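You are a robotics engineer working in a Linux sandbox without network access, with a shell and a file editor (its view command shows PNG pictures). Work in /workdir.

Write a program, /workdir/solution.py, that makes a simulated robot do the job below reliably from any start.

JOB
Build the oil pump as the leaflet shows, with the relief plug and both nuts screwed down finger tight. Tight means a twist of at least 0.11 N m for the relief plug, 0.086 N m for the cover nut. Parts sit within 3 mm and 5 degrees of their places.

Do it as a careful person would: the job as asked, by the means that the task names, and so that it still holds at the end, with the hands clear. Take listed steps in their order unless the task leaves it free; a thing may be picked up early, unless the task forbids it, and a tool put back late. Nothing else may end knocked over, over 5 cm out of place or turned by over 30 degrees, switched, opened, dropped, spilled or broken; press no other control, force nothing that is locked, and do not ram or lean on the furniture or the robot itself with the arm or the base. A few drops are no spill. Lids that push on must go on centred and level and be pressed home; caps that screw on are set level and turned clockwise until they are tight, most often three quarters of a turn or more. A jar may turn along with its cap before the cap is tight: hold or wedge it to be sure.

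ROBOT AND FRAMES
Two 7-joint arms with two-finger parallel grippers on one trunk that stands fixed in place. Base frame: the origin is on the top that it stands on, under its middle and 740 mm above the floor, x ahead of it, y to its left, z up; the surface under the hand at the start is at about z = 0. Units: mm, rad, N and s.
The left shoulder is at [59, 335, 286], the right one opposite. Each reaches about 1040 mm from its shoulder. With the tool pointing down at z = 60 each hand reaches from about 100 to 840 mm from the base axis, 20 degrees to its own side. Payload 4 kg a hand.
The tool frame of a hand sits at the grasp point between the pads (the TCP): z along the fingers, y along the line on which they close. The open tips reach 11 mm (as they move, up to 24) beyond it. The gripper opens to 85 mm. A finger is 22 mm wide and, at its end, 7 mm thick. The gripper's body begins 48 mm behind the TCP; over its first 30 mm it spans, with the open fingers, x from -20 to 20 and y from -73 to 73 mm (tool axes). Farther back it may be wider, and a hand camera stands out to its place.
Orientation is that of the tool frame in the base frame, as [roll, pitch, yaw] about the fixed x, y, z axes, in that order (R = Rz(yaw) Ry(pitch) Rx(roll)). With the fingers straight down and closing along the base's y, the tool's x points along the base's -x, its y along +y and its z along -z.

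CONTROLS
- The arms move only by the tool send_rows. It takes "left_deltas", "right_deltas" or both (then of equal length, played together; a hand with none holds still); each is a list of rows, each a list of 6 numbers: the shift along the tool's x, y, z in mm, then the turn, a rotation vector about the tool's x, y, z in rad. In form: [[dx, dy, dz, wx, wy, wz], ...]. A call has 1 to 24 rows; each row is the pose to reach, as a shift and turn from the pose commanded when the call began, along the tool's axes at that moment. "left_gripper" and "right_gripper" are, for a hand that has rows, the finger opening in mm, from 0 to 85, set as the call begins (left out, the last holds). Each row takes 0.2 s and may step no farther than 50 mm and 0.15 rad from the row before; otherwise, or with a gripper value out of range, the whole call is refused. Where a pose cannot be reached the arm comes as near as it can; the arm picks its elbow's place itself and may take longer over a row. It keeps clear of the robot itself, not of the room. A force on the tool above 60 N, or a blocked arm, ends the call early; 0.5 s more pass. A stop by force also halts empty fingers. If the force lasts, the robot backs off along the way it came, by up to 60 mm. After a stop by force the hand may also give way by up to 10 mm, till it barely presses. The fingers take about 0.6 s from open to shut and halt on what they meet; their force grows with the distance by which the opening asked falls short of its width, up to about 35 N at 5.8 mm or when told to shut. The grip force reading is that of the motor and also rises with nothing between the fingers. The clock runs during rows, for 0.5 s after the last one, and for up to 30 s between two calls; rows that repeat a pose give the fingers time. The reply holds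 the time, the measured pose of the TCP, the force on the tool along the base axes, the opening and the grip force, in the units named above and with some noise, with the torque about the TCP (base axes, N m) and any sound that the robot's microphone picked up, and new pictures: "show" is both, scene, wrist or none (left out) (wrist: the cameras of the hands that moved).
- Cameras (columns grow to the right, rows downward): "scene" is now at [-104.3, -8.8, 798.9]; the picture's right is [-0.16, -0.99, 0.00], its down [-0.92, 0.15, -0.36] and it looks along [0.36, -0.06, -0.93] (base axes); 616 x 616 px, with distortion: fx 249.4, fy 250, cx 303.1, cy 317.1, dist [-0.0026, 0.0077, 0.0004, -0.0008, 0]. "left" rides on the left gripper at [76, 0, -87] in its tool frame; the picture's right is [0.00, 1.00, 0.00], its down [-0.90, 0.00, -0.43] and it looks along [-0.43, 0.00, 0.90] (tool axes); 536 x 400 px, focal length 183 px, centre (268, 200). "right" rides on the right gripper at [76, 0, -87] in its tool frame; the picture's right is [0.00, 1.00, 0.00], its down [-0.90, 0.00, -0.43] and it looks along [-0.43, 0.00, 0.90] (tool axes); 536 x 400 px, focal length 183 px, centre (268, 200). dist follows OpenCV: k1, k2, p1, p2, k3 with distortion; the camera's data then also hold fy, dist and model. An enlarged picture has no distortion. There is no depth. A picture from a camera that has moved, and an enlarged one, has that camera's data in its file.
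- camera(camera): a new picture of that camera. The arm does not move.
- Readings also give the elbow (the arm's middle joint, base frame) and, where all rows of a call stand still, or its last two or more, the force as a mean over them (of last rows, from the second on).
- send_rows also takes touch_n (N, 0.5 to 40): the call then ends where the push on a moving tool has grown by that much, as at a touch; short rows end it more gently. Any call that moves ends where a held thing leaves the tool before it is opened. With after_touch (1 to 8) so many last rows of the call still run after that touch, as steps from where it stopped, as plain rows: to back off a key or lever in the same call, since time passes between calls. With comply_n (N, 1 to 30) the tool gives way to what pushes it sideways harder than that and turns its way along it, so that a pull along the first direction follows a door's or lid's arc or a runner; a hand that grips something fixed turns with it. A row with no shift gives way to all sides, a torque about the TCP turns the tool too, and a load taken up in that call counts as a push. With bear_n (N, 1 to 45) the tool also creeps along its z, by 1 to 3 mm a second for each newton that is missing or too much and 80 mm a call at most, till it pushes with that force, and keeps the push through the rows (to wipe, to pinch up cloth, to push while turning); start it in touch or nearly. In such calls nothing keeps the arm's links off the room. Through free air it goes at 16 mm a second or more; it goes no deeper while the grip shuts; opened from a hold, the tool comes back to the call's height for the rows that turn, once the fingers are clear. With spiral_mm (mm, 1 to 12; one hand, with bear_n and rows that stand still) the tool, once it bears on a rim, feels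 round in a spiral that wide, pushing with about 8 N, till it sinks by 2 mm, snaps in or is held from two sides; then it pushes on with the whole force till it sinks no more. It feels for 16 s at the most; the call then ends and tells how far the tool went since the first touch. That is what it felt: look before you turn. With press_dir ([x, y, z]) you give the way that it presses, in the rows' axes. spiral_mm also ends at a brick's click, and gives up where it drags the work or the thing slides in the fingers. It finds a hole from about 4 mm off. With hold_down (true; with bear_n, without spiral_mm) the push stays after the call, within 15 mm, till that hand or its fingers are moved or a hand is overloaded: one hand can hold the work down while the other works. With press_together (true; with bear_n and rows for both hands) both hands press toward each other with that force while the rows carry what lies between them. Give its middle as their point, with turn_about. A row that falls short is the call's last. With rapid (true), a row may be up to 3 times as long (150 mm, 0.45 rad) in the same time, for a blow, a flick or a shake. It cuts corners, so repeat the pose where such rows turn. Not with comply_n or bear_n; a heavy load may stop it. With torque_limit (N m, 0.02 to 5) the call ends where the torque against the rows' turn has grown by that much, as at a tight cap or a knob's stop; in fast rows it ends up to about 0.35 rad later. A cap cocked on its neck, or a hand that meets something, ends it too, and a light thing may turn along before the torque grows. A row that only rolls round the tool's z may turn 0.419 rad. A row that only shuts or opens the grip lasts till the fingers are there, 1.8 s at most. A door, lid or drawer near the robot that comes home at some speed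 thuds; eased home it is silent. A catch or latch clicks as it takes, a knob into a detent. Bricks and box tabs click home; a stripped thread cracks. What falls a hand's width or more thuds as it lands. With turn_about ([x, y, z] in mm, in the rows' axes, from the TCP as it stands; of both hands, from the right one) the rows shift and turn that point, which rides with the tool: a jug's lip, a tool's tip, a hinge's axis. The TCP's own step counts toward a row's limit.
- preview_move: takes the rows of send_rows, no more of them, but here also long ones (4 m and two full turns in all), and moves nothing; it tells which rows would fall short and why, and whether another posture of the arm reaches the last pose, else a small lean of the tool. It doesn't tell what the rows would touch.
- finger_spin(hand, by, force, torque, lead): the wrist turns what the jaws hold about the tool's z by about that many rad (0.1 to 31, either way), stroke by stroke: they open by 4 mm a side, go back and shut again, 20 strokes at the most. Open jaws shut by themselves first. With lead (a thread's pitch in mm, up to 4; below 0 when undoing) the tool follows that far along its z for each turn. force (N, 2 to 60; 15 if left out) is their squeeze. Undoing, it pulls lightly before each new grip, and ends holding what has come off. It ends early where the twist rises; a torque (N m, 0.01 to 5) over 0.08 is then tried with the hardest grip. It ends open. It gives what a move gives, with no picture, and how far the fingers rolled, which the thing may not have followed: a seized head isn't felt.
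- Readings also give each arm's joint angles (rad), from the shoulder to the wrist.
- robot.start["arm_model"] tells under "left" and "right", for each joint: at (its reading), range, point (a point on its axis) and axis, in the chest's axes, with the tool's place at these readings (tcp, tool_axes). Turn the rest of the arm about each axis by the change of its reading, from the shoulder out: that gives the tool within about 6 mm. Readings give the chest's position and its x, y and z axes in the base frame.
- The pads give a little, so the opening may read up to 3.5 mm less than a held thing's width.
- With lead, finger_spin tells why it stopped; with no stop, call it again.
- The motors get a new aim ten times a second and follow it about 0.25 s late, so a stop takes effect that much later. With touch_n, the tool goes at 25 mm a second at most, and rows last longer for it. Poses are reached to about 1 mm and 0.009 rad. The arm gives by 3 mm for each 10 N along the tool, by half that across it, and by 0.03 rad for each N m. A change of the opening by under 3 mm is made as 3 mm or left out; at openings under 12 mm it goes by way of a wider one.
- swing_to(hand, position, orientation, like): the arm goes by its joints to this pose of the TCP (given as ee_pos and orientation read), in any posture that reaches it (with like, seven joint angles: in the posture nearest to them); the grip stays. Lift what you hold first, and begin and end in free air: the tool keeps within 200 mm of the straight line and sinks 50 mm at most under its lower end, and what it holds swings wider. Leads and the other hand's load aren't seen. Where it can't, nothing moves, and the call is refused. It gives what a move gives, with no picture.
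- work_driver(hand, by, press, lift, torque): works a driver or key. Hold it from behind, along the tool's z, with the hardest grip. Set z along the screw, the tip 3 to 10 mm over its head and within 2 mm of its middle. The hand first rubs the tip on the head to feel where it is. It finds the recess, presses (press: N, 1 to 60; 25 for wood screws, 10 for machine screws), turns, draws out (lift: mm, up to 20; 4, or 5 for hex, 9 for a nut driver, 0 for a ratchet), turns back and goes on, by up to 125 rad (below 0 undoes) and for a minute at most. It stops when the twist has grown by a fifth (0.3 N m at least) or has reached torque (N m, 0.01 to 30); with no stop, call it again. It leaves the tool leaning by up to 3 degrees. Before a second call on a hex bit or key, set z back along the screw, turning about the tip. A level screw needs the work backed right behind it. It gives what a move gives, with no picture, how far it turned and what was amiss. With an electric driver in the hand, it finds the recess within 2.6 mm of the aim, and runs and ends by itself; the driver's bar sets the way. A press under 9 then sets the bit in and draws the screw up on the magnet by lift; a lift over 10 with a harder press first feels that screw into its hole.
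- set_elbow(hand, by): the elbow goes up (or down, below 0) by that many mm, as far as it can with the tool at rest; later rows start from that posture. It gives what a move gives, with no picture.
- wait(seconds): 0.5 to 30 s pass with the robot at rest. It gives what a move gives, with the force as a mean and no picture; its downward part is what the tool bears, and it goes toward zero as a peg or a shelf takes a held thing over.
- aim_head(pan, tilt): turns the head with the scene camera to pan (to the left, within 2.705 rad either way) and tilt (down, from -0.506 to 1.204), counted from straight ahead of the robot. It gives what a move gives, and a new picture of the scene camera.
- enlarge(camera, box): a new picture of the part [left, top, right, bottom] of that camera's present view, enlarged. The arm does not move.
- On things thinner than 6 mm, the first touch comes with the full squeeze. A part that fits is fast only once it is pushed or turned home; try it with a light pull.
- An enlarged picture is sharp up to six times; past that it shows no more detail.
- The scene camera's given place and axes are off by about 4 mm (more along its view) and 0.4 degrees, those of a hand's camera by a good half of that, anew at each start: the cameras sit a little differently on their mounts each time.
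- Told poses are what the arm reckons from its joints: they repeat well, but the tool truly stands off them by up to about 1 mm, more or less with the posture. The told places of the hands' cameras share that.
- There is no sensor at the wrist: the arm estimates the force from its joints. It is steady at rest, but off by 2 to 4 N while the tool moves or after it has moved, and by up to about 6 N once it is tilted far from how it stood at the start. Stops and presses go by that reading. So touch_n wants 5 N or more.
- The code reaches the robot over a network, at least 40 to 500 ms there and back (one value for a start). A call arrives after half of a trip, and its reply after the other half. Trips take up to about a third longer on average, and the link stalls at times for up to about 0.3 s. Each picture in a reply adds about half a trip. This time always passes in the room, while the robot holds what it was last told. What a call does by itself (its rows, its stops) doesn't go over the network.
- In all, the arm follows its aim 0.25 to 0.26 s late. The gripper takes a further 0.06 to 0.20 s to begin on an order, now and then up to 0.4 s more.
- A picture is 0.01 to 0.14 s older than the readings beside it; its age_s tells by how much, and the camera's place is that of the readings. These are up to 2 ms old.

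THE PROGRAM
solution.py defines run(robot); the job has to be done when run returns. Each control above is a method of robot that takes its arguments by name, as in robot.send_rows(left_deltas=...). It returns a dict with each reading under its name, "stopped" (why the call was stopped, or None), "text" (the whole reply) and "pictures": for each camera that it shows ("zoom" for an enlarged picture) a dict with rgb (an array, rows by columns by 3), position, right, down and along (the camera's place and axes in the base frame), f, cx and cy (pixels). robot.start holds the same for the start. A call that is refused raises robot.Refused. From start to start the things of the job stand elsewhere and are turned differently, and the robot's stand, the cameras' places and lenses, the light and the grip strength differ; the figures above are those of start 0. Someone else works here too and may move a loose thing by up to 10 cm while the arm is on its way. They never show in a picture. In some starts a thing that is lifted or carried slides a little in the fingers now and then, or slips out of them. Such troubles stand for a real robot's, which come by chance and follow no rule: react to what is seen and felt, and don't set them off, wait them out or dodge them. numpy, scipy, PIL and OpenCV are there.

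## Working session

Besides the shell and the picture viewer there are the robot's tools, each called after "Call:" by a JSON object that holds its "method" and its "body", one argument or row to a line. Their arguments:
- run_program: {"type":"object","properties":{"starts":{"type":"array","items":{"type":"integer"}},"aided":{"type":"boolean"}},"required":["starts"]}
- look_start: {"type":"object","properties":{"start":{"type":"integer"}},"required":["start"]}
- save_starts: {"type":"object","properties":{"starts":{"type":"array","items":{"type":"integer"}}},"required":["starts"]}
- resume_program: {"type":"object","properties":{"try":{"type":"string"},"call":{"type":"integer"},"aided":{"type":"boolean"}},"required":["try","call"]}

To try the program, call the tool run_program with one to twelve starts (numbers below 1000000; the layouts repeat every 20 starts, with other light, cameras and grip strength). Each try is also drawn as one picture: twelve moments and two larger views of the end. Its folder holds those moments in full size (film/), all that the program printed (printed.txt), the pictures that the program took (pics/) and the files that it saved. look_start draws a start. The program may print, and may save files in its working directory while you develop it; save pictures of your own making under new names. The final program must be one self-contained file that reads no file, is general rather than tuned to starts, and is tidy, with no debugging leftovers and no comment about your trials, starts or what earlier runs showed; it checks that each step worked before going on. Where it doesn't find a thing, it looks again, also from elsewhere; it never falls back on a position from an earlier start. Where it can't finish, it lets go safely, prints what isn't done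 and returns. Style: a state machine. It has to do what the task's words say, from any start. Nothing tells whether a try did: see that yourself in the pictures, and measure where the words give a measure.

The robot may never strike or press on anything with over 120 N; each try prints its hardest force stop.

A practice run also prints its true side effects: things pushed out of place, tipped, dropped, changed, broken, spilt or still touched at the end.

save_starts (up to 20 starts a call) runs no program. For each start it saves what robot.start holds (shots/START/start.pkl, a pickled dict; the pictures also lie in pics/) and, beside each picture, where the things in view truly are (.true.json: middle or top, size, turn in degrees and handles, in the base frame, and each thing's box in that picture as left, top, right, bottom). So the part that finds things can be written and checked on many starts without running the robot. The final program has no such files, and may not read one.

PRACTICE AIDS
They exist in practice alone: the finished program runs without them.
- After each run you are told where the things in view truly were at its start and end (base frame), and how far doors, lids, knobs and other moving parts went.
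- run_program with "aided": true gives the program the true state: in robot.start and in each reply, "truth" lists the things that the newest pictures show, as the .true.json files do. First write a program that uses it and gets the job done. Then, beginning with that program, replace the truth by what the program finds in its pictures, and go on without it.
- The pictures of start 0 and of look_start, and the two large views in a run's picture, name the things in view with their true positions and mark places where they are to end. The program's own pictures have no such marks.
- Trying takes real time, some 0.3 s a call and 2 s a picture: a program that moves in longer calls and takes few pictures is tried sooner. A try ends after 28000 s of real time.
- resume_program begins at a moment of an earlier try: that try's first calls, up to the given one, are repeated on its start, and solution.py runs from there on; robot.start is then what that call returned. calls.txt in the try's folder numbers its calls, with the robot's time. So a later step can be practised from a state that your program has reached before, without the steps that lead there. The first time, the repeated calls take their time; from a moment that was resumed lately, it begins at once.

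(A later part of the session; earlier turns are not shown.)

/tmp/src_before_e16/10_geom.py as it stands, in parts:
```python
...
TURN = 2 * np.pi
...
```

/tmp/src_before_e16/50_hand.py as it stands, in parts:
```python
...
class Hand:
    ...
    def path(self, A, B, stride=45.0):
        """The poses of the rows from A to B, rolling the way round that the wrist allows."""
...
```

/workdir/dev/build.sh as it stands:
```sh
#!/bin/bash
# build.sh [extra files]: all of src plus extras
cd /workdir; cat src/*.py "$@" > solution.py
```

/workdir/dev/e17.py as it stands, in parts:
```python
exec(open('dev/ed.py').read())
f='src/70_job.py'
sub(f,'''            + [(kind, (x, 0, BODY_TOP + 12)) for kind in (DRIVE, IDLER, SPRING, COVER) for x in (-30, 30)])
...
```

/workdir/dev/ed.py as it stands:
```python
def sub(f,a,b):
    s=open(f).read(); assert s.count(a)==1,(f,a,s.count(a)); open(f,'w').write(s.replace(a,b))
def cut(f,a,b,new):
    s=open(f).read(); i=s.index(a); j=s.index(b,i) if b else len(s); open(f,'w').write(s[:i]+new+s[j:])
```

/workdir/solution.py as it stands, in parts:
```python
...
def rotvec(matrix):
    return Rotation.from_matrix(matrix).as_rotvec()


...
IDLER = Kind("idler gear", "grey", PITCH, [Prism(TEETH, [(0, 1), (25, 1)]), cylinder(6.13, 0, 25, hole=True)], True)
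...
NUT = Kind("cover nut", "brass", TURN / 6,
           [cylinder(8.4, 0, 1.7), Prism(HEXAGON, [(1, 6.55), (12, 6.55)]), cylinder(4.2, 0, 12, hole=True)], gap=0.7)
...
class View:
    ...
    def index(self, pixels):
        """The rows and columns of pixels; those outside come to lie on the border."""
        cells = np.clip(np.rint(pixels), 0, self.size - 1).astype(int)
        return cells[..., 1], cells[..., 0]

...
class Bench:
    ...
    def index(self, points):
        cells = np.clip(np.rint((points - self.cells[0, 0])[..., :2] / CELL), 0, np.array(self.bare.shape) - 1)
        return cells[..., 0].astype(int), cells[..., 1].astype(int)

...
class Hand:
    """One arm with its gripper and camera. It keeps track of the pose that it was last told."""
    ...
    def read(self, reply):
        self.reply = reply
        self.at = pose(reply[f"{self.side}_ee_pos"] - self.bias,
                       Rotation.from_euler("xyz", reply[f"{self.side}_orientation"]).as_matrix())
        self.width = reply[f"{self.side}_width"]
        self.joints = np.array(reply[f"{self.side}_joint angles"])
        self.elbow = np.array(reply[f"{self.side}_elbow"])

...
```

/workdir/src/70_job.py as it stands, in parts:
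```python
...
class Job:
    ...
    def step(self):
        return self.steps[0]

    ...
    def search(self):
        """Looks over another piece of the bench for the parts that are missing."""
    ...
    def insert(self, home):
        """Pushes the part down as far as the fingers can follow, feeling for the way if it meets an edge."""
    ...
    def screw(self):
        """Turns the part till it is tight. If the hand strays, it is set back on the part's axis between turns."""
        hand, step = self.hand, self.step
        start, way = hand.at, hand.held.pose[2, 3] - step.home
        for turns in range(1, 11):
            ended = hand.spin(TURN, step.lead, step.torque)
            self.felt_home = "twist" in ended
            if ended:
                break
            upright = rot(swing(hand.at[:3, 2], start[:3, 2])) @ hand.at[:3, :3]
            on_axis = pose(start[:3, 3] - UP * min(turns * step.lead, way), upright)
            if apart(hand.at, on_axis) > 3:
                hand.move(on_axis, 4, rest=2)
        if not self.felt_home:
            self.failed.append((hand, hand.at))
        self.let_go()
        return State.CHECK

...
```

View /workdir/runs/065_start300/film.png

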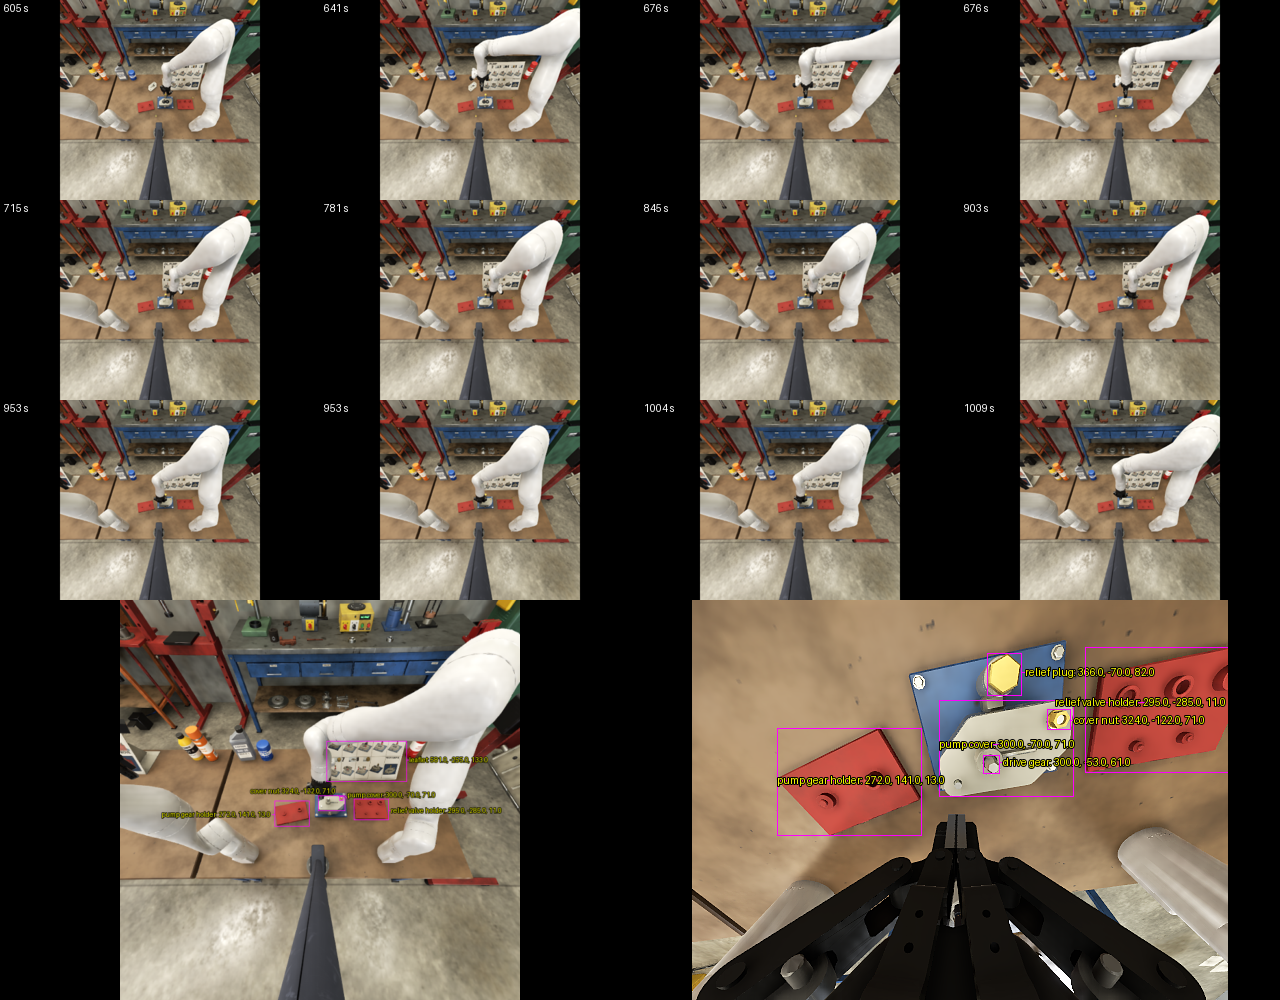

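```bash
cd /workdir && ls -t dev | tr '\n' ' '; echo; grep -l "moment\|torque" dev/*.py | tr '\n' ' '; echo; paste <(sed -n 296,346p runs/063_start300/calls.txt) <(sed -n 296,346p runs/065_start300/calls.txt); grep -h "spin" runs/060_start272/log.txt | cut -c1-200
```

```text
x_twist.py v.png t42.py v303.png t41.py t40.py final_candidate_4.py e17.py t36.py e16.py t35.py x_cover2.py t34.py final_candidate_3.py e15.py t15.py e14.py t33.py t32.py e13.py t31.py t30.py final_candidate_2.py t29.py x_flip.py t28.py t27.py e12.py t26.py t25.py e8.py t24.py x_cover.py x_idler.py t23.py t22.py hook.py e7.py t21.py t20.py final_candidate_1.py e6.py t19.py e5.py t18.py e4.py t17.py t16.py lg.sh e3.py e2.py e1.py t14.py t13.py t11.py final_a.py off.py t12.py th.py t10.py e11.py e10.py res.sh show.py prep2.py t9.py t6.py ed.py t8.py t7.py r9.png r18.png r6.png r14.png r5.png r13.png r12.png r4.png r11.png r3.png r2.png r10.png t5.py prep.py t4.py c2.py t3.py t2.py t1.py col.py build.sh c1.py e9.py mont.py common3.py lib0.py v2.png d1.py dims.py tri.py all.png leaf.png 
dev/common3.py dev/e9.py dev/final_a.py dev/final_candidate_1.py dev/final_candidate_2.py dev/final_candidate_3.py dev/final_candidate_4.py dev/lib0.py dev/x_twist.py 
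296 700.2 s preview_move	296 700.2 s preview_move
297 704.2 s send_rows	297 704.2 s send_rows
298 704.4 s enlarge	298 704.4 s enlarge
299 706.3 s send_rows	299 706.3 s send_rows
300 707.9 s send_rows	300 707.9 s send_rows
301 708.8 s send_rows	301 708.8 s send_rows
302 714.6 s send_rows	302 714.6 s send_rows
303 715.5 s send_rows	303 715.5 s send_rows
304 717.0 s send_rows	304 717.0 s send_rows
305 717.8 s send_rows	305 717.8 s send_rows
306 749.4 s finger_spin	306 749.4 s finger_spin
307 781.5 s finger_spin	307 781.1 s finger_spin
308 782.8 s send_rows	308 782.4 s send_rows
309 814.1 s finger_spin	309 813.4 s finger_spin
310 845.1 s finger_spin	310 845.1 s finger_spin
311 876.4 s finger_spin	311 877.0 s finger_spin
312 902.4 s finger_spin	312 903.2 s finger_spin
313 903.3 s send_rows	313 904.0 s send_rows
314 904.7 s send_rows	314 905.5 s send_rows
315 905.0 s preview_move	315 905.7 s preview_move
316 906.9 s send_rows	316 907.6 s send_rows
317 908.5 s send_rows	317 909.5 s send_rows
318 908.7 s enlarge	318 909.6 s enlarge
319 909.0 s preview_move	319 910.0 s preview_move
320 912.9 s send_rows	320 913.8 s send_rows
321 913.1 s enlarge	321 914.0 s enlarge
322 914.8 s preview_move	322 915.7 s preview_move
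323 918.8 s send_rows	323 919.8 s send_rows
324 919.0 s enlarge	324 919.9 s enlarge
325 922.1 s send_rows	325 923.0 s send_rows
326 923.3 s send_rows	326 924.1 s send_rows
327 923.9 s preview_move	327 924.7 s preview_move
328 927.0 s send_rows	328 927.9 s send_rows
329 929.9 s send_rows	329 930.8 s send_rows
330 930.0 s enlarge	330 930.9 s enlarge
331 931.8 s send_rows	331 932.7 s send_rows
332 933.5 s send_rows	332 934.4 s send_rows
333 934.3 s send_rows	333 935.2 s send_rows
334 940.2 s send_rows	334 941.1 s send_rows
335 941.0 s send_rows	335 941.9 s send_rows
336 942.5 s send_rows	336 943.4 s send_rows
337 943.3 s send_rows	337 944.2 s send_rows
338 974.8 s finger_spin	338 946.4 s finger_spin
339 1006.4 s finger_spin	339 948.5 s finger_spin
340 1038.1 s finger_spin	340 950.7 s finger_spin
341 1070.3 s finger_spin	341 952.9 s finger_spin
342 1071.5 s send_rows	342 954.1 s send_rows
343 1102.6 s finger_spin	343 956.3 s finger_spin
344 1128.1 s finger_spin	344 958.4 s finger_spin
345 1128.9 s send_rows	345 959.9 s send_rows
346 1130.4 s send_rows	346 962.0 s wait
 468.5    spin (6.283185307179586, 1.5, 0.19) foot [-0.6  65.69 75.28] tilt 1.03 w 32.80 6.28 3 None [ 1.21  0.77  0.43  1.42 -0.36  1.03 -1.84] [169. -56. 586.]
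 499.8    spin (6.283185307179586, 1.5, 0.19) foot [-0.55 65.78 74.78] tilt 1.36 w 32.80 6.28 3 None [ 1.18  0.76  0.37  1.42 -0.32  1.   -1.86] [176. -63. 590.]
 532.0    spin (6.283185307179586, 1.5, 0.19) foot [-0.58 65.6  70.97] tilt 0.81 w 32.80 6.28 3 None [ 1.17  0.77  0.35  1.42 -0.3   1.   -1.9 ] [180. -62. 588.]
 557.6    spin (6.283185307179586, 1.5, 0.19) foot [-0.37 65.5  71.48] tilt 1.32 w 32.80 2.48 3 the twist at the wrist rose to the torque asked for [ 0.94  0.76 -0.04  1.4   0.01  0.99 -0.68] [234. -9
 682.0    spin (6.283185307179586, 1.25, 0.15) foot [51.85 24.17 70.11] tilt 1.03 w 20.00 6.28 4 None [ 0.3   0.55 -0.66  2.06  0.55  0.71  1.4 ] [269. 273. 646.]
 713.2    spin (6.283185307179586, 1.25, 0.15) foot [52.38 23.22 69.71] tilt 1.05 w 20.00 6.28 4 None [ 0.27  0.56 -0.7   2.06  0.58  0.72  1.36] [275. 277. 644.]
 744.9    spin (6.283185307179586, 1.25, 0.15) foot [52.02 24.31 68.71] tilt 1.15 w 20.00 6.28 4 None [ 0.26  0.58 -0.72  2.05  0.6   0.73  1.34] [280. 279. 641.]
 776.5    spin (6.283185307179586, 1.25, 0.15) foot [51.81 24.08 67.91] tilt 1.48 w 20.00 6.28 4 None [ 0.26  0.59 -0.73  2.05  0.61  0.75  1.33] [284. 279. 639.]
 809.5    spin (6.283185307179586, 1.25, 0.15) foot [51.98 24.14 65.01] tilt 1.12 w 20.00 6.28 4 None [ 0.24  0.58 -0.74  2.07  0.64  0.71  1.31] [283. 282. 639.]
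 835.7    spin (6.283185307179586, 1.25, 0.15) foot [52.59 24.02 64.41] tilt 1.08 w 20.00 2.60 4 the twist at the wrist rose to the torque asked for [ 0.48  0.5  -0.39  2.08  0.35  0.62  0.34] [239. 2
 903.6    spin (6.283185307179586, 1.25, 0.15) foot [-51.58 -24.04  70.52] tilt 0.48 w 20.00 6.28 4 None [-0.12  0.45 -0.9   2.37  0.65  0.58  0.9 ] [235. 358. 667.]
 935.1    spin (6.283185307179586, 1.25, 0.15) foot [-51.52 -24.22  69.22] tilt 0.78 w 20.00 6.28 4 None [-0.11  0.45 -0.89  2.37  0.65  0.57  0.9 ] [235. 357. 668.]
 966.3    spin (6.283185307179586, 1.25, 0.15) foot [-51.16 -24.2   68.03] tilt 1.31 w 20.00 6.28 4 None [-0.12  0.45 -0.89  2.38  0.65  0.55  0.91] [235. 359. 668.]
 999.6    spin (6.283185307179586, 1.25, 0.15) foot [-51.75 -24.31  66.72] tilt 0.74 w 20.00 6.28 4 None [-0.08  0.46 -0.87  2.36  0.65  0.59  0.9 ] [241. 352. 665.]
1031.5    spin (6.283185307179586, 1.25, 0.15) foot [-51.7  -24.15  65.32] tilt 0.80 w 20.00 6.28 4 None [-0.1   0.47 -0.88  2.36  0.66  0.58  0.9 ] [244. 356. 664.]
1056.2    spin (6.283185307179586, 1.25, 0.15) foot [-51.73 -23.84  64.52] tilt 0.72 w 20.00 2.81 4 the twist at the wrist rose to the torque asked for [-0.07  0.46 -0.85  2.37  0.64  0.56  0.72] [240
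```

```bash
cd /workdir && cat > dev/x_probe.py <<'E'

_spin0=Hand.spin
def _probe(self,by,lead,torque=0.3):
    r=_spin0(self,by,lead,torque)
    if 'twist' not in r or by<0: return r
    robot,side=self.robot,self.side
    def go(rows,**k): return robot.send_rows(**{f'{side}_deltas':rows},**k)
    def roll(a): return [0,0,0,0,0,a]
    def state():
        o=robot.wait(seconds=1.0)
        R=Rotation.from_euler('xyz',o[f'{side}_orientation']).as_matrix()
        return R,-float(np.dot(o[f'{side}_moment'],R[:,2])),o
    def truth():
        o=robot.camera(camera=side); t=o.get('truth') or []
        t=t if isinstance(t,list) else list(t.values())[0] if isinstance(t,dict) else []
        p=np.array(o[f'{side}_ee_pos'])
        t=[x for x in t if isinstance(x,dict) and 'middle' in x and ('nut' in str(x) or 'plug' in str(x))]
        if not t: return None
        x=min(t,key=lambda x:np.linalg.norm(np.array(x['middle'])-p))
        return [v for k,v in x.items() if 'turn' in k], round(float(np.linalg.norm(np.array(x['middle'])-p)))
    w=self.width
    R0,m,_=state()
    def ang(R): return np.degrees(rotvec(R0.T@R)[2])
    out=[f'PROBE {side} torque {torque} first {m:.2f} truth {truth()} free:']
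    go([roll(-0.1),roll(-0.2)])
    for k in range(5):
        go([roll(0.04)]); R,m,_=state(); out.append(f'{ang(R):.1f}/{m:.2f}')
    go([roll(0)]*4,**{f'{side}_gripper':0}); R,m,o=state(); out.append(f'| shut w{o[side+"_width"]} {ang(R):.1f}/{m:.2f} |')
    for k in range(10):
        go([roll(0.012)]); R,m,o=state(); out.append(f'{ang(R):.1f}/{m:.2f}')
        if k in(2,5,9): out.append(str(truth()))
        if 'crack' in o['text']: out.append('CRACK')
        if abs(m)>0.42: break
    o=go([roll(0)]*3,**{f'{side}_gripper':w}); R,m,o=state(); out.append(f'| open {ang(R):.1f}/{m:.2f} {truth()}')
    print(' '.join(out))
    keep=self.reply; self.read(o); self.aim,self.opening=self.at,self.width
    return r
Hand.spin=_probe
E
dev/build.sh dev/x_probe.py && python -c "import ast;ast.parse(open('solution.py').read())"; python - <<'E'
import json,glob
f=sorted(glob.glob('/workdir/shots/*/pics/*scene.true.json')+glob.glob('/workdir/shots/*/*true.json'))[0]
print(f, open(f).read()[:500])
E
```

```text
/workdir/shots/0/pics/000_scene.true.json {"time_s": 0.0, "things": [{"name": "drive gear", "centre": [188.0, 187.0, 43.0], "size": [40.0, 38.0, 86.0], "yaw": -170.0, "tilt": 0, "foot_top_z": [0.0, 86.0], "box": [220, 320, 235, 334]}, {"name": "idler gear", "centre": [290.0, 37.0, 13.0], "size": [40.0, 38.0, 25.0], "yaw": 164.0, "tilt": 0, "foot_top_z": [0.0, 25.0], "box": [265, 288, 277, 301]}, {"name": "relief plunger", "centre": [183.0, -181.0, 10.0], "size": [14.0, 14.0, 20.0], "yaw": -166.0, "tilt": 0, "foot_top_z": [0.0, 20.0], "b
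```

```bash
cd /workdir && python - <<'E'
s=open('dev/x_probe.py').read()
a=s.index("    def truth():"); b=s.index("    w=self.width")
s=s[:a]+'''    def truth():
        try:
            o=robot.camera(camera=side); t=o.get('truth') or []
            if isinstance(t,dict): t=t.get('things') or [x for v in t.values() for x in (v['things'] if isinstance(v,dict) else v)]
            p=np.array(o[f'{side}_ee_pos'])
            t=[x for x in t if x['name'] in('cover nut','relief plug') and np.linalg.norm(np.array(x['centre'])-p)<30]
            return f"<{t[0]['yaw']:.0f}>" if t else '<->'
        except Exception as e: return '<'+repr(e)[:40]+'>'
'''+s[b:]
open('dev/x_probe.py','w').write(s)
E
dev/build.sh dev/x_probe.py && python -c "import ast;ast.parse(open('solution.py').read())"
```

```text
(no output)
```

Call:
{"method": "run_program", "body": {
  "starts": [300,301,309,310],
  "aided": true
}}

```text
start 300: the program ran to its end; ended at 1211 s after 438 calls; force stops 0; side effects: none; picture: runs/066_start300/film.png
truly, at the start (base frame, mm): drive gear middle [188.0, 187.0, 43.0], turned -170.0 degrees; idler gear middle [290.0, 37.0, 13.0], turned 164.0 degrees; relief plunger middle [183.0, -181.0, 10.0], turned -166.0 degrees; relief spring middle [440.0, -20.0, 16.0], turned 156.0 degrees; pump cover middle [540.0, 78.0, 14.0], turned 136.0 degrees; relief plug middle [375.0, -215.0, 11.0], turned -99.0 degrees; cover nut middle [165.0, 30.0, 6.0], turned -73.0 degrees; cover nut middle [376.0, -382.0, 6.0], turned -76.0 degrees; leaflet middle [581.0, -255.0, 133.0], turned -89.0 degrees; pump gear holder middle [272.0, 141.0, 13.0], turned -77.0 degrees; relief valve holder middle [295.0, -285.0, 11.0], turned -90.0 degrees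; oil filter middle [680.0, 330.0, 55.0], turned -90.0 degrees; engine oil bottle middle [670.0, 450.0, 112.0], turned -82.0 degrees
truly, at the end (base frame, mm): drive gear middle [300.0, -53.0, 61.0], turned 165.0 degrees; pump cover middle [300.0, -70.0, 71.0], turned -90.0 degrees; relief plug middle [366.0, -70.0, 82.0], turned -90.0 degrees; cover nut middle [324.0, -122.0, 71.0], turned -74.0 degrees; cover nut middle [276.0, -18.0, 71.0], turned -28.0 degrees
PROBE left torque 0.19 first 0.23 truth <KeyError('left_ee_pos')> free: -9.5/0.01 -6.8/0.16 -4.6/0.16 -2.4/0.13 -0.0/0.20 | shut w22.3 -0.1/0.23 | -0.1/0.45 | open 0.4/0.12 <KeyError('left_ee_pos')>
PROBE left torque 0.15 first 0.18 truth <KeyError('left_ee_pos')> free: -9.2/0.12 -7.0/0.14 -4.6/0.23 -2.3/0.32 -0.2/0.15 | shut w13.3 -0.0/0.04 | 0.6/0.15 1.2/0.22 1.6/0.37 <KeyError('left_ee_pos')> 2.3/0.35 3.0/0.37 3.6/0.34 <KeyError('left_ee_pos')> 4.3/0.31 4.9/0.25 5.5/0.30 6.3/0.43 <KeyError('left_ee_pos')> | open 6.9/0.24 <KeyError('left_ee_pos')>
PROBE right torque 0.15 first 0.05 truth <KeyError('right_ee_pos')> free: -9.5/-0.01 -6.7/-0.02 -4.5/-0.05 -2.2/-0.05 -0.1/-0.07 | shut w12.8 0.2/-0.12 | 0.6/-0.14 1.1/0.05 1.9/0.05 <KeyError('right_ee_pos')> 2.7/0.05 3.0/0.08 3.8/0.13 <KeyError('right_ee_pos')> 4.5/0.11 5.2/0.15 5.9/0.12 6.5/0.15 <KeyError('right_ee_pos')> | open 7.0/-0.05 <KeyError('right_ee_pos')>
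The pump is built.

start 301: the program ran to its end; ended at 1472 s after 597 calls; force stops 0; side effects: none; picture: runs/066_start301/film.png
truly, at the start (base frame, mm): drive gear middle [188.0, 139.0, 43.0], turned -167.0 degrees; idler gear middle [257.0, 270.0, 13.0], turned 82.0 degrees; relief plunger middle [193.0, -364.0, 10.0], turned 67.0 degrees; relief spring middle [230.0, -210.0, 16.0], turned 49.0 degrees; pump cover middle [427.0, 234.0, 14.0], turned -90.0 degrees; relief plug middle [413.0, -75.0, 11.0], turned 134.0 degrees; cover nut middle [321.0, -270.0, 16.0], turned -61.0 degrees; cover nut middle [389.0, -209.0, 6.0], turned 160.0 degrees; leaflet middle [610.0, -227.0, 133.0], turned -93.0 degrees; relief valve holder middle [326.0, -330.0, 11.0], turned -95.0 degrees; oil filter middle [680.0, 330.0, 55.0], turned -90.0 degrees; pump gear holder middle [295.0, 145.0, 13.0], turned -90.0 degrees
truly, at the end (base frame, mm): drive gear middle [300.0, -53.0, 61.0], turned 166.0 degrees; pump cover middle [300.0, -70.0, 71.0], turned -90.0 degrees; relief plug middle [366.0, -70.0, 82.0], turned -135.0 degrees; cover nut middle [276.0, -18.0, 71.0], turned 137.0 degrees; cover nut middle [324.0, -122.0, 71.0], turned 169.0 degrees
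Trouble: the right hand was stopped on its way: stopped in row 8 (right hand): the held thing left the tool; the commanded pose is now the measured one
Trouble: the fingers met something on their way to the relief plunger
Trouble: there is no way to take the relief plunger as it lies
PROBE right torque 0.19 first 0.02 truth <KeyError('right_ee_pos')> free: -9.4/0.16 -7.0/0.13 -4.6/-0.03 -2.3/0.06 -0.4/0.11 | shut w22.0 0.1/0.11 | 0.3/0.30 0.9/0.44 | open 1.3/0.16 <KeyError('right_ee_pos')>
PROBE right torque 0.15 first 0.12 truth <KeyError('right_ee_pos')> free: -9.5/0.14 -7.3/0.04 -5.0/0.16 -2.3/0.10 -0.4/0.18 | shut w12.7 0.1/0.06 | 0.4/0.12 0.8/0.25 1.6/0.22 <KeyError('right_ee_pos')> 2.3/0.23 3.0/0.13 3.7/0.25 <KeyError('right_ee_pos')> 4.3/0.26 5.0/0.28 5.7/0.17 6.4/0.21 <KeyError('right_ee_pos')> | open 6.9/0.04 <KeyError('right_ee_pos')>
Trouble: the right hand was stopped on its way: stopped in row 10 (right hand): the held thing left the tool; the commanded pose is now the measured one
PROBE right torque 0.15 first 0.07 truth <KeyError('right_ee_pos')> free: -9.1/0.09 -6.8/0.10 -4.8/0.19 -2.6/0.13 0.1/0.02 | shut w12.7 0.1/0.06 | 0.5/0.08 1.3/0.16 1.7/0.20 <KeyError('right_ee_pos')> 2.5/0.19 3.2/0.21 3.9/0.14 <KeyError('right_ee_pos')> 4.5/0.23 5.2/0.20 5.9/0.23 6.5/0.23 <KeyError('right_ee_pos')> | open 7.0/0.08 <KeyError('right_ee_pos')>
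The pump is built.

start 309: the program ran to its end; ended at 1867 s after 642 calls; force stops 0; side effects: none; picture: runs/066_start309/film.png
truly, at the start (base frame, mm): drive gear middle [334.0, 230.0, 43.0], turned 134.0 degrees; idler gear middle [380.0, 400.0, 13.0], turned -82.0 degrees; relief plunger middle [76.0, 44.0, 10.0], turned -158.0 degrees; relief spring middle [315.0, 120.0, 16.0], turned 11.0 degrees; pump cover middle [351.0, 531.0, 14.0], turned 111.0 degrees; relief plug middle [266.0, 176.0, 23.0], turned 68.0 degrees; cover nut middle [100.0, 199.0, 8.0], turned 114.0 degrees; cover nut middle [284.0, -79.0, 6.0], turned -172.0 degrees; oil filter middle [580.0, 630.0, 55.0], turned -90.0 degrees; engine oil bottle middle [570.0, 750.0, 112.0], turned -82.0 degrees; leaflet middle [496.0, 120.0, 133.0], turned -93.0 degrees; relief valve holder middle [195.0, 15.0, 11.0], turned -90.0 degrees; pump gear holder middle [195.0, 445.0, 13.0], turned -90.0 degrees; brake cleaner can middle [580.0, -300.0, 108.0], turned -70.0 degrees; copper grease can middle [570.0, 980.0, 108.0], turned -105.0 degrees
truly, at the end (base frame, mm): drive gear middle [200.0, 247.0, 61.0], turned 153.0 degrees; idler gear middle [200.0, 213.0, 45.0], turned -135.0 degrees; pump cover middle [200.0, 230.0, 71.0], turned -90.0 degrees; relief plug middle [266.0, 230.0, 82.0], turned 75.0 degrees; cover nut middle [176.0, 282.0, 71.0], turned -26.0 degrees; cover nut middle [224.0, 178.0, 71.0], turned -160.0 degrees; pump gear holder middle [195.0, 445.0, 13.0], turned -90.0 degrees
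PROBE left torque 0.19 first 0.02 truth <KeyError('left_ee_pos')> free: -9.1/-0.06 -6.8/-0.19 -4.4/-0.17 -2.3/-0.13 -0.1/-0.11 | shut w22.1 -0.1/-0.18 | 0.4/0.03 0.9/0.17 1.6/0.21 <KeyError('left_ee_pos')> 2.2/0.29 2.6/0.41 3.3/0.37 <KeyError('left_ee_pos')> 4.1/0.32 4.8/0.48 | open 5.8/0.09 <KeyError('left_ee_pos')>
Trouble: the pump cover is not where it was
PROBE right torque 0.15 first -0.13 truth <KeyError('right_ee_pos')> free: -9.1/-0.13 -6.6/-0.11 -4.5/-0.15 -2.3/-0.11 0.0/-0.14 | shut w13.2 -0.1/-0.02 | 0.7/-0.00 1.0/0.01 1.8/0.01 <KeyError('right_ee_pos')> 2.6/0.02 3.3/-0.02 4.1/-0.01 <KeyError('right_ee_pos')> 4.9/-0.00 5.4/-0.06 6.2/-0.07 6.6/-0.02 <KeyError('right_ee_pos')> | open 7.1/-0.20 <KeyError('right_ee_pos')>
Trouble: the cover nut is not where it was
PROBE right torque 0.15 first -0.04 truth <KeyError('right_ee_pos')> free: -9.2/-0.04 -7.2/0.03 -4.9/0.03 -2.5/0.02 -0.2/0.02 | shut w13.2 -0.3/0.05 | 0.2/0.09 1.0/0.13 1.8/0.17 <KeyError('right_ee_pos')> 2.2/0.19 3.0/0.17 3.7/0.20 <KeyError('right_ee_pos')> 4.5/0.19 5.3/0.22 5.7/0.25 6.5/0.22 <KeyError('right_ee_pos')> | open 6.8/0.10 <KeyError('right_ee_pos')>
The pump is built.

start 310: the program ran to its end; ended at 1280 s after 482 calls; force stops 0; side effects: none; picture: runs/066_start310/film.png
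truly, at the start (base frame, mm): drive gear middle [322.0, 161.0, 53.0], turned -27.0 degrees; idler gear middle [194.0, 133.0, 13.0], turned -117.0 degrees; relief plunger middle [457.0, -179.0, 10.0], turned -162.0 degrees; relief spring middle [199.0, -150.0, 16.0], turned 178.0 degrees; pump cover middle [601.0, 189.0, 14.0], turned 25.0 degrees; relief plug middle [307.0, -181.0, 11.0], turned -104.0 degrees; cover nut middle [458.0, -122.0, 6.0], turned -113.0 degrees; cover nut middle [361.0, -130.0, 18.0], turned -144.0 degrees; leaflet middle [624.0, -165.0, 133.0], turned -87.0 degrees; pump gear holder middle [297.0, 151.0, 13.0], turned -85.0 degrees; relief valve holder middle [295.0, -285.0, 11.0], turned -90.0 degrees; oil filter middle [680.0, 330.0, 55.0], turned -90.0 degrees; engine oil bottle middle [670.0, 450.0, 112.0], turned -82.0 degrees
truly, at the end (base frame, mm): drive gear middle [300.0, -53.0, 61.0], turned -36.0 degrees; pump cover middle [300.0, -71.0, 71.0], turned -90.0 degrees; relief plug middle [366.0, -70.0, 82.0], turned -90.0 degrees; cover nut middle [324.0, -122.0, 71.0], turned -129.0 degrees; cover nut middle [276.0, -18.0, 71.0], turned -147.0 degrees
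Trouble: the idler gear is not where it was
PROBE left torque 0.19 first -0.10 truth <KeyError('left_ee_pos')> free: -9.3/-0.03 -7.0/-0.06 -4.9/-0.05 -2.5/0.02 -0.3/0.04 | shut w22.1 -0.3/-0.01 | 0.0/0.15 0.5/0.20 1.3/0.25 <KeyError('left_ee_pos')> 1.8/0.29 2.5/0.42 | open 3.3/-0.10 <KeyError('left_ee_pos')>
PROBE left torque 0.15 first 0.10 truth <KeyError('left_ee_pos')> free: -9.1/-0.02 -6.8/-0.00 -4.6/-0.06 -2.6/-0.08 -0.2/-0.10 | shut w12.7 -0.2/-0.13 | 0.3/-0.01 1.1/0.02 1.7/0.10 <KeyError('left_ee_pos')> 2.4/0.07 3.2/0.11 3.9/0.07 <KeyError('left_ee_pos')> 4.7/0.14 5.0/0.12 5.8/0.15 6.5/0.10 <KeyError('left_ee_pos')> | open 7.0/-0.05 <KeyError('left_ee_pos')>
PROBE left torque 0.15 first -0.04 truth <KeyError('left_ee_pos')> free: -9.5/0.03 -7.1/0.02 -4.7/0.02 -2.5/-0.02 -0.2/-0.01 | shut w12.7 -0.3/0.01 | 0.4/0.08 1.2/0.12 1.6/0.15 <KeyError('left_ee_pos')> 2.3/0.18 3.1/0.16 3.8/0.14 <KeyError('left_ee_pos')> 4.5/0.14 5.2/0.17 6.0/0.14 6.4/0.15 <KeyError('left_ee_pos')> | open 6.9/-0.03 <KeyError('left_ee_pos')>
The pump is built.
```

```bash
cd /workdir && cp dev/final_candidate_4.py solution.py && cmp solution.py runs/063_start300/solution.py && echo restored
```

```text
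restored
```

```bash
cd /workdir && cat > dev/x_ladder.py <<'E'
import numpy as np
def run(robot):
    s=robot.start
    side=min(('left','right'),key=lambda h:s[f'{h}_ee_pos'][2]); p=np.array(s[f'{side}_ee_pos'])
    def truth():
        o=robot.camera(camera=side); t=o.get('truth') or []
        if isinstance(t,dict): t=t.get('things') or [x for v in t.values() for x in (v['things'] if isinstance(v,dict) else v)]
        t=[x for x in t if x['name'] in('cover nut','relief plug') and np.linalg.norm(np.array(x['centre'])-p)<30]
        return t[0]['yaw'] if t else None
    print('start',s.get('stopped'),truth())
    def spin(by,**k):
        o=robot.finger_spin(hand=side,by=by,**k)
        print(by,k,'rolled',o.get('fingers rolled'),'strokes',o.get('strokes'),(o['stopped'] or '')[:70],'| yaw',truth(),'CRACK' if 'crack' in o['text'] else '')
    spin(1.0,lead=1.25,torque=0.15)
    spin(-0.8,force=60)
    for t in(0.06,0.086,0.11,0.13,0.15,0.15,0.18,0.22,0.3):
        spin(1.5,lead=1.25,torque=t)
    robot.send_rows(**{f'{side}_deltas':[[0,0,-15*k,0,0,0] for k in range(1,5)]})
E
cp dev/x_ladder.py solution.py
```

```text
(no output)
```

Call:
{"method": "resume_program", "body": {
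  "try": "063_start300",
  "call": 312,
  "aided": true
}}

```text
start 300: the program ran to its end; ended at 1029 s after 24 calls; force stops 0; side effects: none; picture: runs/067_start300/film.png
truly, at the start (base frame, mm): drive gear middle [188.0, 187.0, 43.0], turned -170.0 degrees; idler gear middle [290.0, 37.0, 13.0], turned 164.0 degrees; relief plunger middle [183.0, -181.0, 10.0], turned -166.0 degrees; relief spring middle [440.0, -20.0, 16.0], turned 156.0 degrees; pump cover middle [540.0, 78.0, 14.0], turned 136.0 degrees; relief plug middle [375.0, -215.0, 11.0], turned -99.0 degrees; cover nut middle [165.0, 30.0, 6.0], turned -73.0 degrees; cover nut middle [376.0, -382.0, 6.0], turned -76.0 degrees; leaflet middle [581.0, -255.0, 133.0], turned -89.0 degrees; pump gear holder middle [272.0, 141.0, 13.0], turned -77.0 degrees; relief valve holder middle [295.0, -285.0, 11.0], turned -90.0 degrees; oil filter middle [680.0, 330.0, 55.0], turned -90.0 degrees; engine oil bottle middle [670.0, 450.0, 112.0], turned -82.0 degrees
truly, at the end (base frame, mm): drive gear middle [300.0, -53.0, 61.0], turned 164.0 degrees; idler gear middle [300.0, -87.0, 45.0], turned 143.0 degrees; relief spring middle [365.0, -70.0, 54.0], turned 151.0 degrees; pump cover middle [300.0, -70.0, 71.0], turned -91.0 degrees; relief plug middle [366.0, -70.0, 82.0], turned -72.0 degrees; cover nut middle [324.0, -122.0, 71.0], turned -122.0 degrees; relief valve holder middle [295.0, -285.0, 11.0], turned -90.0 degrees; leaflet middle [581.0, -255.0, 133.0], turned -89.0 degrees; pump gear holder middle [272.0, 141.0, 13.0], turned -77.0 degrees
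start the twist at the wrist rose to the torque asked for -116.0
1.0 {'lead': 1.25, 'torque': 0.15} rolled 0.035 strokes 2 the twist at the wrist rose to the torque asked for | yaw -118.0 
-0.8 {'force': 60} rolled -0.14 strokes 2 it turns too hard, or the strokes slip, at about 0.34 N m | yaw -110.0 
1.5 {'lead': 1.25, 'torque': 0.06} rolled 0.0 strokes 2 the twist at the wrist rose to the torque asked for | yaw -111.0 
1.5 {'lead': 1.25, 'torque': 0.086} rolled 0.0 strokes 2 the twist at the wrist rose to the torque asked for | yaw -111.0 
1.5 {'lead': 1.25, 'torque': 0.11} rolled 0.0 strokes 2 the twist at the wrist rose to the torque asked for | yaw -112.0 
1.5 {'lead': 1.25, 'torque': 0.13} rolled 0.017 strokes 2 the twist at the wrist rose to the torque asked for | yaw -113.0 
1.5 {'lead': 1.25, 'torque': 0.15} rolled 0.017 strokes 2 the twist at the wrist rose to the torque asked for | yaw -115.0 
1.5 {'lead': 1.25, 'torque': 0.15} rolled 0.035 strokes 2 the twist at the wrist rose to the torque asked for | yaw -116.0 
1.5 {'lead': 1.25, 'torque': 0.18} rolled 0.017 strokes 2 the twist at the wrist rose to the torque asked for | yaw -121.0 
1.5 {'lead': 1.25, 'torque': 0.22} rolled 0.017 strokes 2 the twist at the wrist rose to the torque asked for | yaw -121.0 
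1.5 {'lead': 1.25, 'torque': 0.3} rolled 1.501 strokes 2  | yaw -122.0
```

Call:
{"method": "resume_program", "body": {
  "try": "063_start301",
  "call": 306,
  "aided": true
}}

```text
start 301: the program ran to its end; ended at 978 s after 24 calls; force stops 0; side effects: none; picture: runs/068_start301/film.png
truly, at the start (base frame, mm): drive gear middle [188.0, 139.0, 43.0], turned -167.0 degrees; idler gear middle [257.0, 270.0, 13.0], turned 82.0 degrees; relief plunger middle [193.0, -364.0, 10.0], turned 67.0 degrees; relief spring middle [230.0, -210.0, 16.0], turned 49.0 degrees; pump cover middle [427.0, 234.0, 14.0], turned -90.0 degrees; relief plug middle [413.0, -75.0, 11.0], turned 134.0 degrees; cover nut middle [321.0, -270.0, 16.0], turned -61.0 degrees; cover nut middle [389.0, -209.0, 6.0], turned 160.0 degrees; leaflet middle [610.0, -227.0, 133.0], turned -93.0 degrees; relief valve holder middle [326.0, -330.0, 11.0], turned -95.0 degrees; oil filter middle [680.0, 330.0, 55.0], turned -90.0 degrees; pump gear holder middle [295.0, 145.0, 13.0], turned -90.0 degrees
truly, at the end (base frame, mm): drive gear middle [300.0, -54.0, 61.0], turned 165.0 degrees; pump cover middle [300.0, -71.0, 71.0], turned -89.0 degrees; relief plug middle [366.0, -70.0, 82.0], turned -134.0 degrees; cover nut middle [321.0, -270.0, 16.0], turned -61.0 degrees; cover nut middle [324.0, -122.0, 71.0], turned 168.0 degrees; relief valve holder middle [326.0, -330.0, 11.0], turned -95.0 degrees; leaflet middle [610.0, -227.0, 133.0], turned -93.0 degrees; pump gear holder middle [295.0, 145.0, 13.0], turned -90.0 degrees
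start the twist at the wrist rose to the torque asked for 169.0
1.0 {'lead': 1.25, 'torque': 0.15} rolled 0.035 strokes 2 the twist at the wrist rose to the torque asked for | yaw 169.0 
-0.8 {'force': 60} rolled -0.279 strokes 2 it turns too hard, or the strokes slip, at about 0.39 N m | yaw -178.0 
1.5 {'lead': 1.25, 'torque': 0.06} rolled 0.035 strokes 2 the twist at the wrist rose to the torque asked for | yaw 176.0 
1.5 {'lead': 1.25, 'torque': 0.086} rolled 0.035 strokes 2 the twist at the wrist rose to the torque asked for | yaw 174.0 
1.5 {'lead': 1.25, 'torque': 0.11} rolled 0.035 strokes 2 the twist at the wrist rose to the torque asked for | yaw 170.0 
1.5 {'lead': 1.25, 'torque': 0.13} rolled 0.035 strokes 2 the twist at the wrist rose to the torque asked for | yaw 169.0 
1.5 {'lead': 1.25, 'torque': 0.15} rolled 0.0 strokes 2 the twist at the wrist rose to the torque asked for | yaw 169.0 
1.5 {'lead': 1.25, 'torque': 0.15} rolled 0.035 strokes 2 the twist at the wrist rose to the torque asked for | yaw 169.0 
1.5 {'lead': 1.25, 'torque': 0.18} rolled 1.501 strokes 3  | yaw 169.0 
1.5 {'lead': 1.25, 'torque': 0.22} rolled 1.501 strokes 2  | yaw 168.0 
1.5 {'lead': 1.25, 'torque': 0.3} rolled 1.501 strokes 2  | yaw 168.0
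```

```bash
cd /workdir && cp dev/final_candidate_4.py solution.py && cmp solution.py runs/063_start300/solution.py && echo restored
```

```text
restored
```

```bash
cd /workdir && python - <<'E'
import glob,re,collections
seqs=collections.Counter(); odd=[]; starts=set()
for f in sorted(glob.glob('runs/*/log.txt')):
    cur=[]
    for l in open(f):
        m=re.search(r'spin \(([-\d.]+), ([-\d.]+), ([\d.]+)\) foot \[(.*?)\].* w [\d.]+ ([-\d.]+|None) (\d+|None) (.*?) \[',l)
        if m:
            cur.append((float(m[3]),m[5],m[6],m[7][:30])); starts.add(f.split('start')[1].split('/')[0])
        elif cur and re.search(r' (CHECK|RECOVER|TROUBLE)',l):
            key=(cur[0][0],len(cur),cur[-1][3]); seqs[key]+=1
            if cur[0][0]==0.15 and len(cur)>6 or cur[0][0]==0.19 and len(cur)>4: odd.append((f,cur))
            cur=[]
print(len(starts))
for k in sorted(seqs): print(k,seqs[k])
for f,c in odd[:20]: print(f,[(x[1],x[2]) for x in c],c[-1][3])
E
```

```text
82
(0.15, 1, 'the twist at the wrist rose to') 1
(0.15, 2, 'the twist at the wrist rose to') 1
(0.15, 5, 'the grip shut on nothing') 1
(0.15, 6, 'the twist at the wrist rose to') 167
(0.15, 10, 'the arm has no room for the st') 1
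(0.15, 10, 'the jaws are shut, and hold no') 1
(0.19, 1, 'the twist at the wrist rose to') 1
(0.19, 3, 'the grip shut on nothing') 1
(0.19, 4, 'the twist at the wrist rose to') 81
runs/040_start129/log.txt [('4.19', '8'), ('0.00', '0'), ('0.00', '0'), ('0.00', '0'), ('0.00', '0'), ('0.00', '0'), ('0.00', '0'), ('0.00', '0'), ('0.00', '0'), ('0.00', '0')] the arm has no room for the st
runs/042_start129/log.txt [('6.28', '6'), ('6.28', '5'), ('6.28', '4'), ('6.28', '5'), ('3.07', '3'), ('0.00', '0'), ('0.00', '0'), ('0.00', '0'), ('0.00', '0'), ('0.00', '0')] the jaws are shut, and hold no
```

```bash
cd /workdir && grep -n "^FIRM\|^BEARING\|^MOST_EFFORTS\|^RELEASE\|^TWISTS" src/*.py && python - <<'E'
import sys; sys.path.insert(0,'dev')
from ed import sub
sub('src/70_job.py','''            ended = hand.spin(TURN, step.lead, step.torque)
''','''            slipping = (turns - 2) * step.lead > way  # it has had turns enough, so the grip is too weak
            ended = hand.spin(TURN, step.lead, step.torque * (STILL_TIGHT if slipping else 1))
''')
E
sed -n 1,30p src/70_job.py
```

```text
src/50_hand.py:5:BEARING = 10.0  # the push that a part is set into its seat with
src/50_hand.py:6:FIRM = 25.0  # the push for a tight fit
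src/60_plan.py:126:RELEASE = 8.0  # how much the fingers open to let go
src/70_job.py:8:MOST_EFFORTS = 24  # how often things may go wrong or a part be put down, in one step
src/70_job.py:10:TWISTS = {IDLER: 0.12, COVER: 0.03}  # how far these are turned to and fro to find the teeth or the studs
# ----------------------------------------------------------------------------- the job

HEAD_AIMS = ((0.0, 1.1), (0.45, 1.0), (-0.45, 1.0))
# Where a part may lie on the pump without its colour standing out: on the blue plate, or on the body.
HIDEOUTS = ([(SPRING, (x, y, PLATE_TOP + 16)) for x, y in ((48, 62), (-48, 62), (60, -25), (-60, 10))]
            + [(kind, (x, 0, BODY_TOP + 12)) for kind in (DRIVE, IDLER, SPRING) for x in (-30, 30)]
            + [(COVER, (0, 10, BODY_TOP + 12))])
MOST_EFFORTS = 24  # how often things may go wrong or a part be put down, in one step
IN_TOWER = (PLUNGER, SPRING)  # these end deep in the bore, where only their tops show
TWISTS = {IDLER: 0.12, COVER: 0.03}  # how far these are turned to and fro to find the teeth or the studs


class State(Enum):
    START = auto()
    SURVEY = auto()
    MAP = auto()
    CALIBRATE = auto()
    FIND = auto()
    SEARCH = auto()
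    CHOOSE = auto()
    DRAG = auto()
    GRASP = auto()
    CARRY = auto()
    SET_DOWN = auto()
    SEAT = auto()
    SCREW = auto()
    UNSCREW = auto()
    PUSH_HOME = auto()
    CHECK = auto()
    RECOVER = auto()
```

```bash
cd /workdir && python - <<'E'
import sys; sys.path.insert(0,'dev')
from ed import sub
sub('src/70_job.py','''TWISTS = {IDLER''','''STILL_TIGHT = 0.75  # this share of a step's twist is still more than the job asks for
TWISTS = {IDLER''')
E
cat > dev/x_weak.py <<'E'

import dataclasses
STEPS=tuple(dataclasses.replace(s,torque=0.28) if s.kind is NUT else s for s in STEPS)
STILL_TIGHT=0.1125/0.28
_spin0=Hand.spin
def _sp(self,by,lead,torque=0.3):
    r=_spin0(self,by,lead,torque); print(f'{torque:.2f}/{self.reply.get("fingers rolled")}/{r[:12]}',end='\n' if r else ' '); return r
Hand.spin=_sp
E
dev/build.sh dev/x_weak.py && diff <(head -n $(($(wc -l < dev/final_candidate_4.py)+2)) solution.py) dev/final_candidate_4.py
```

```text
1771d1770
< STILL_TIGHT = 0.75  # this share of a step's twist is still more than the job asks for
2143,2144c2142
<             slipping = (turns - 2) * step.lead > way  # it has had turns enough, so the grip is too weak
<             ended = hand.spin(TURN, step.lead, step.torque * (STILL_TIGHT if slipping else 1))
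---
>             ended = hand.spin(TURN, step.lead, step.torque)
```

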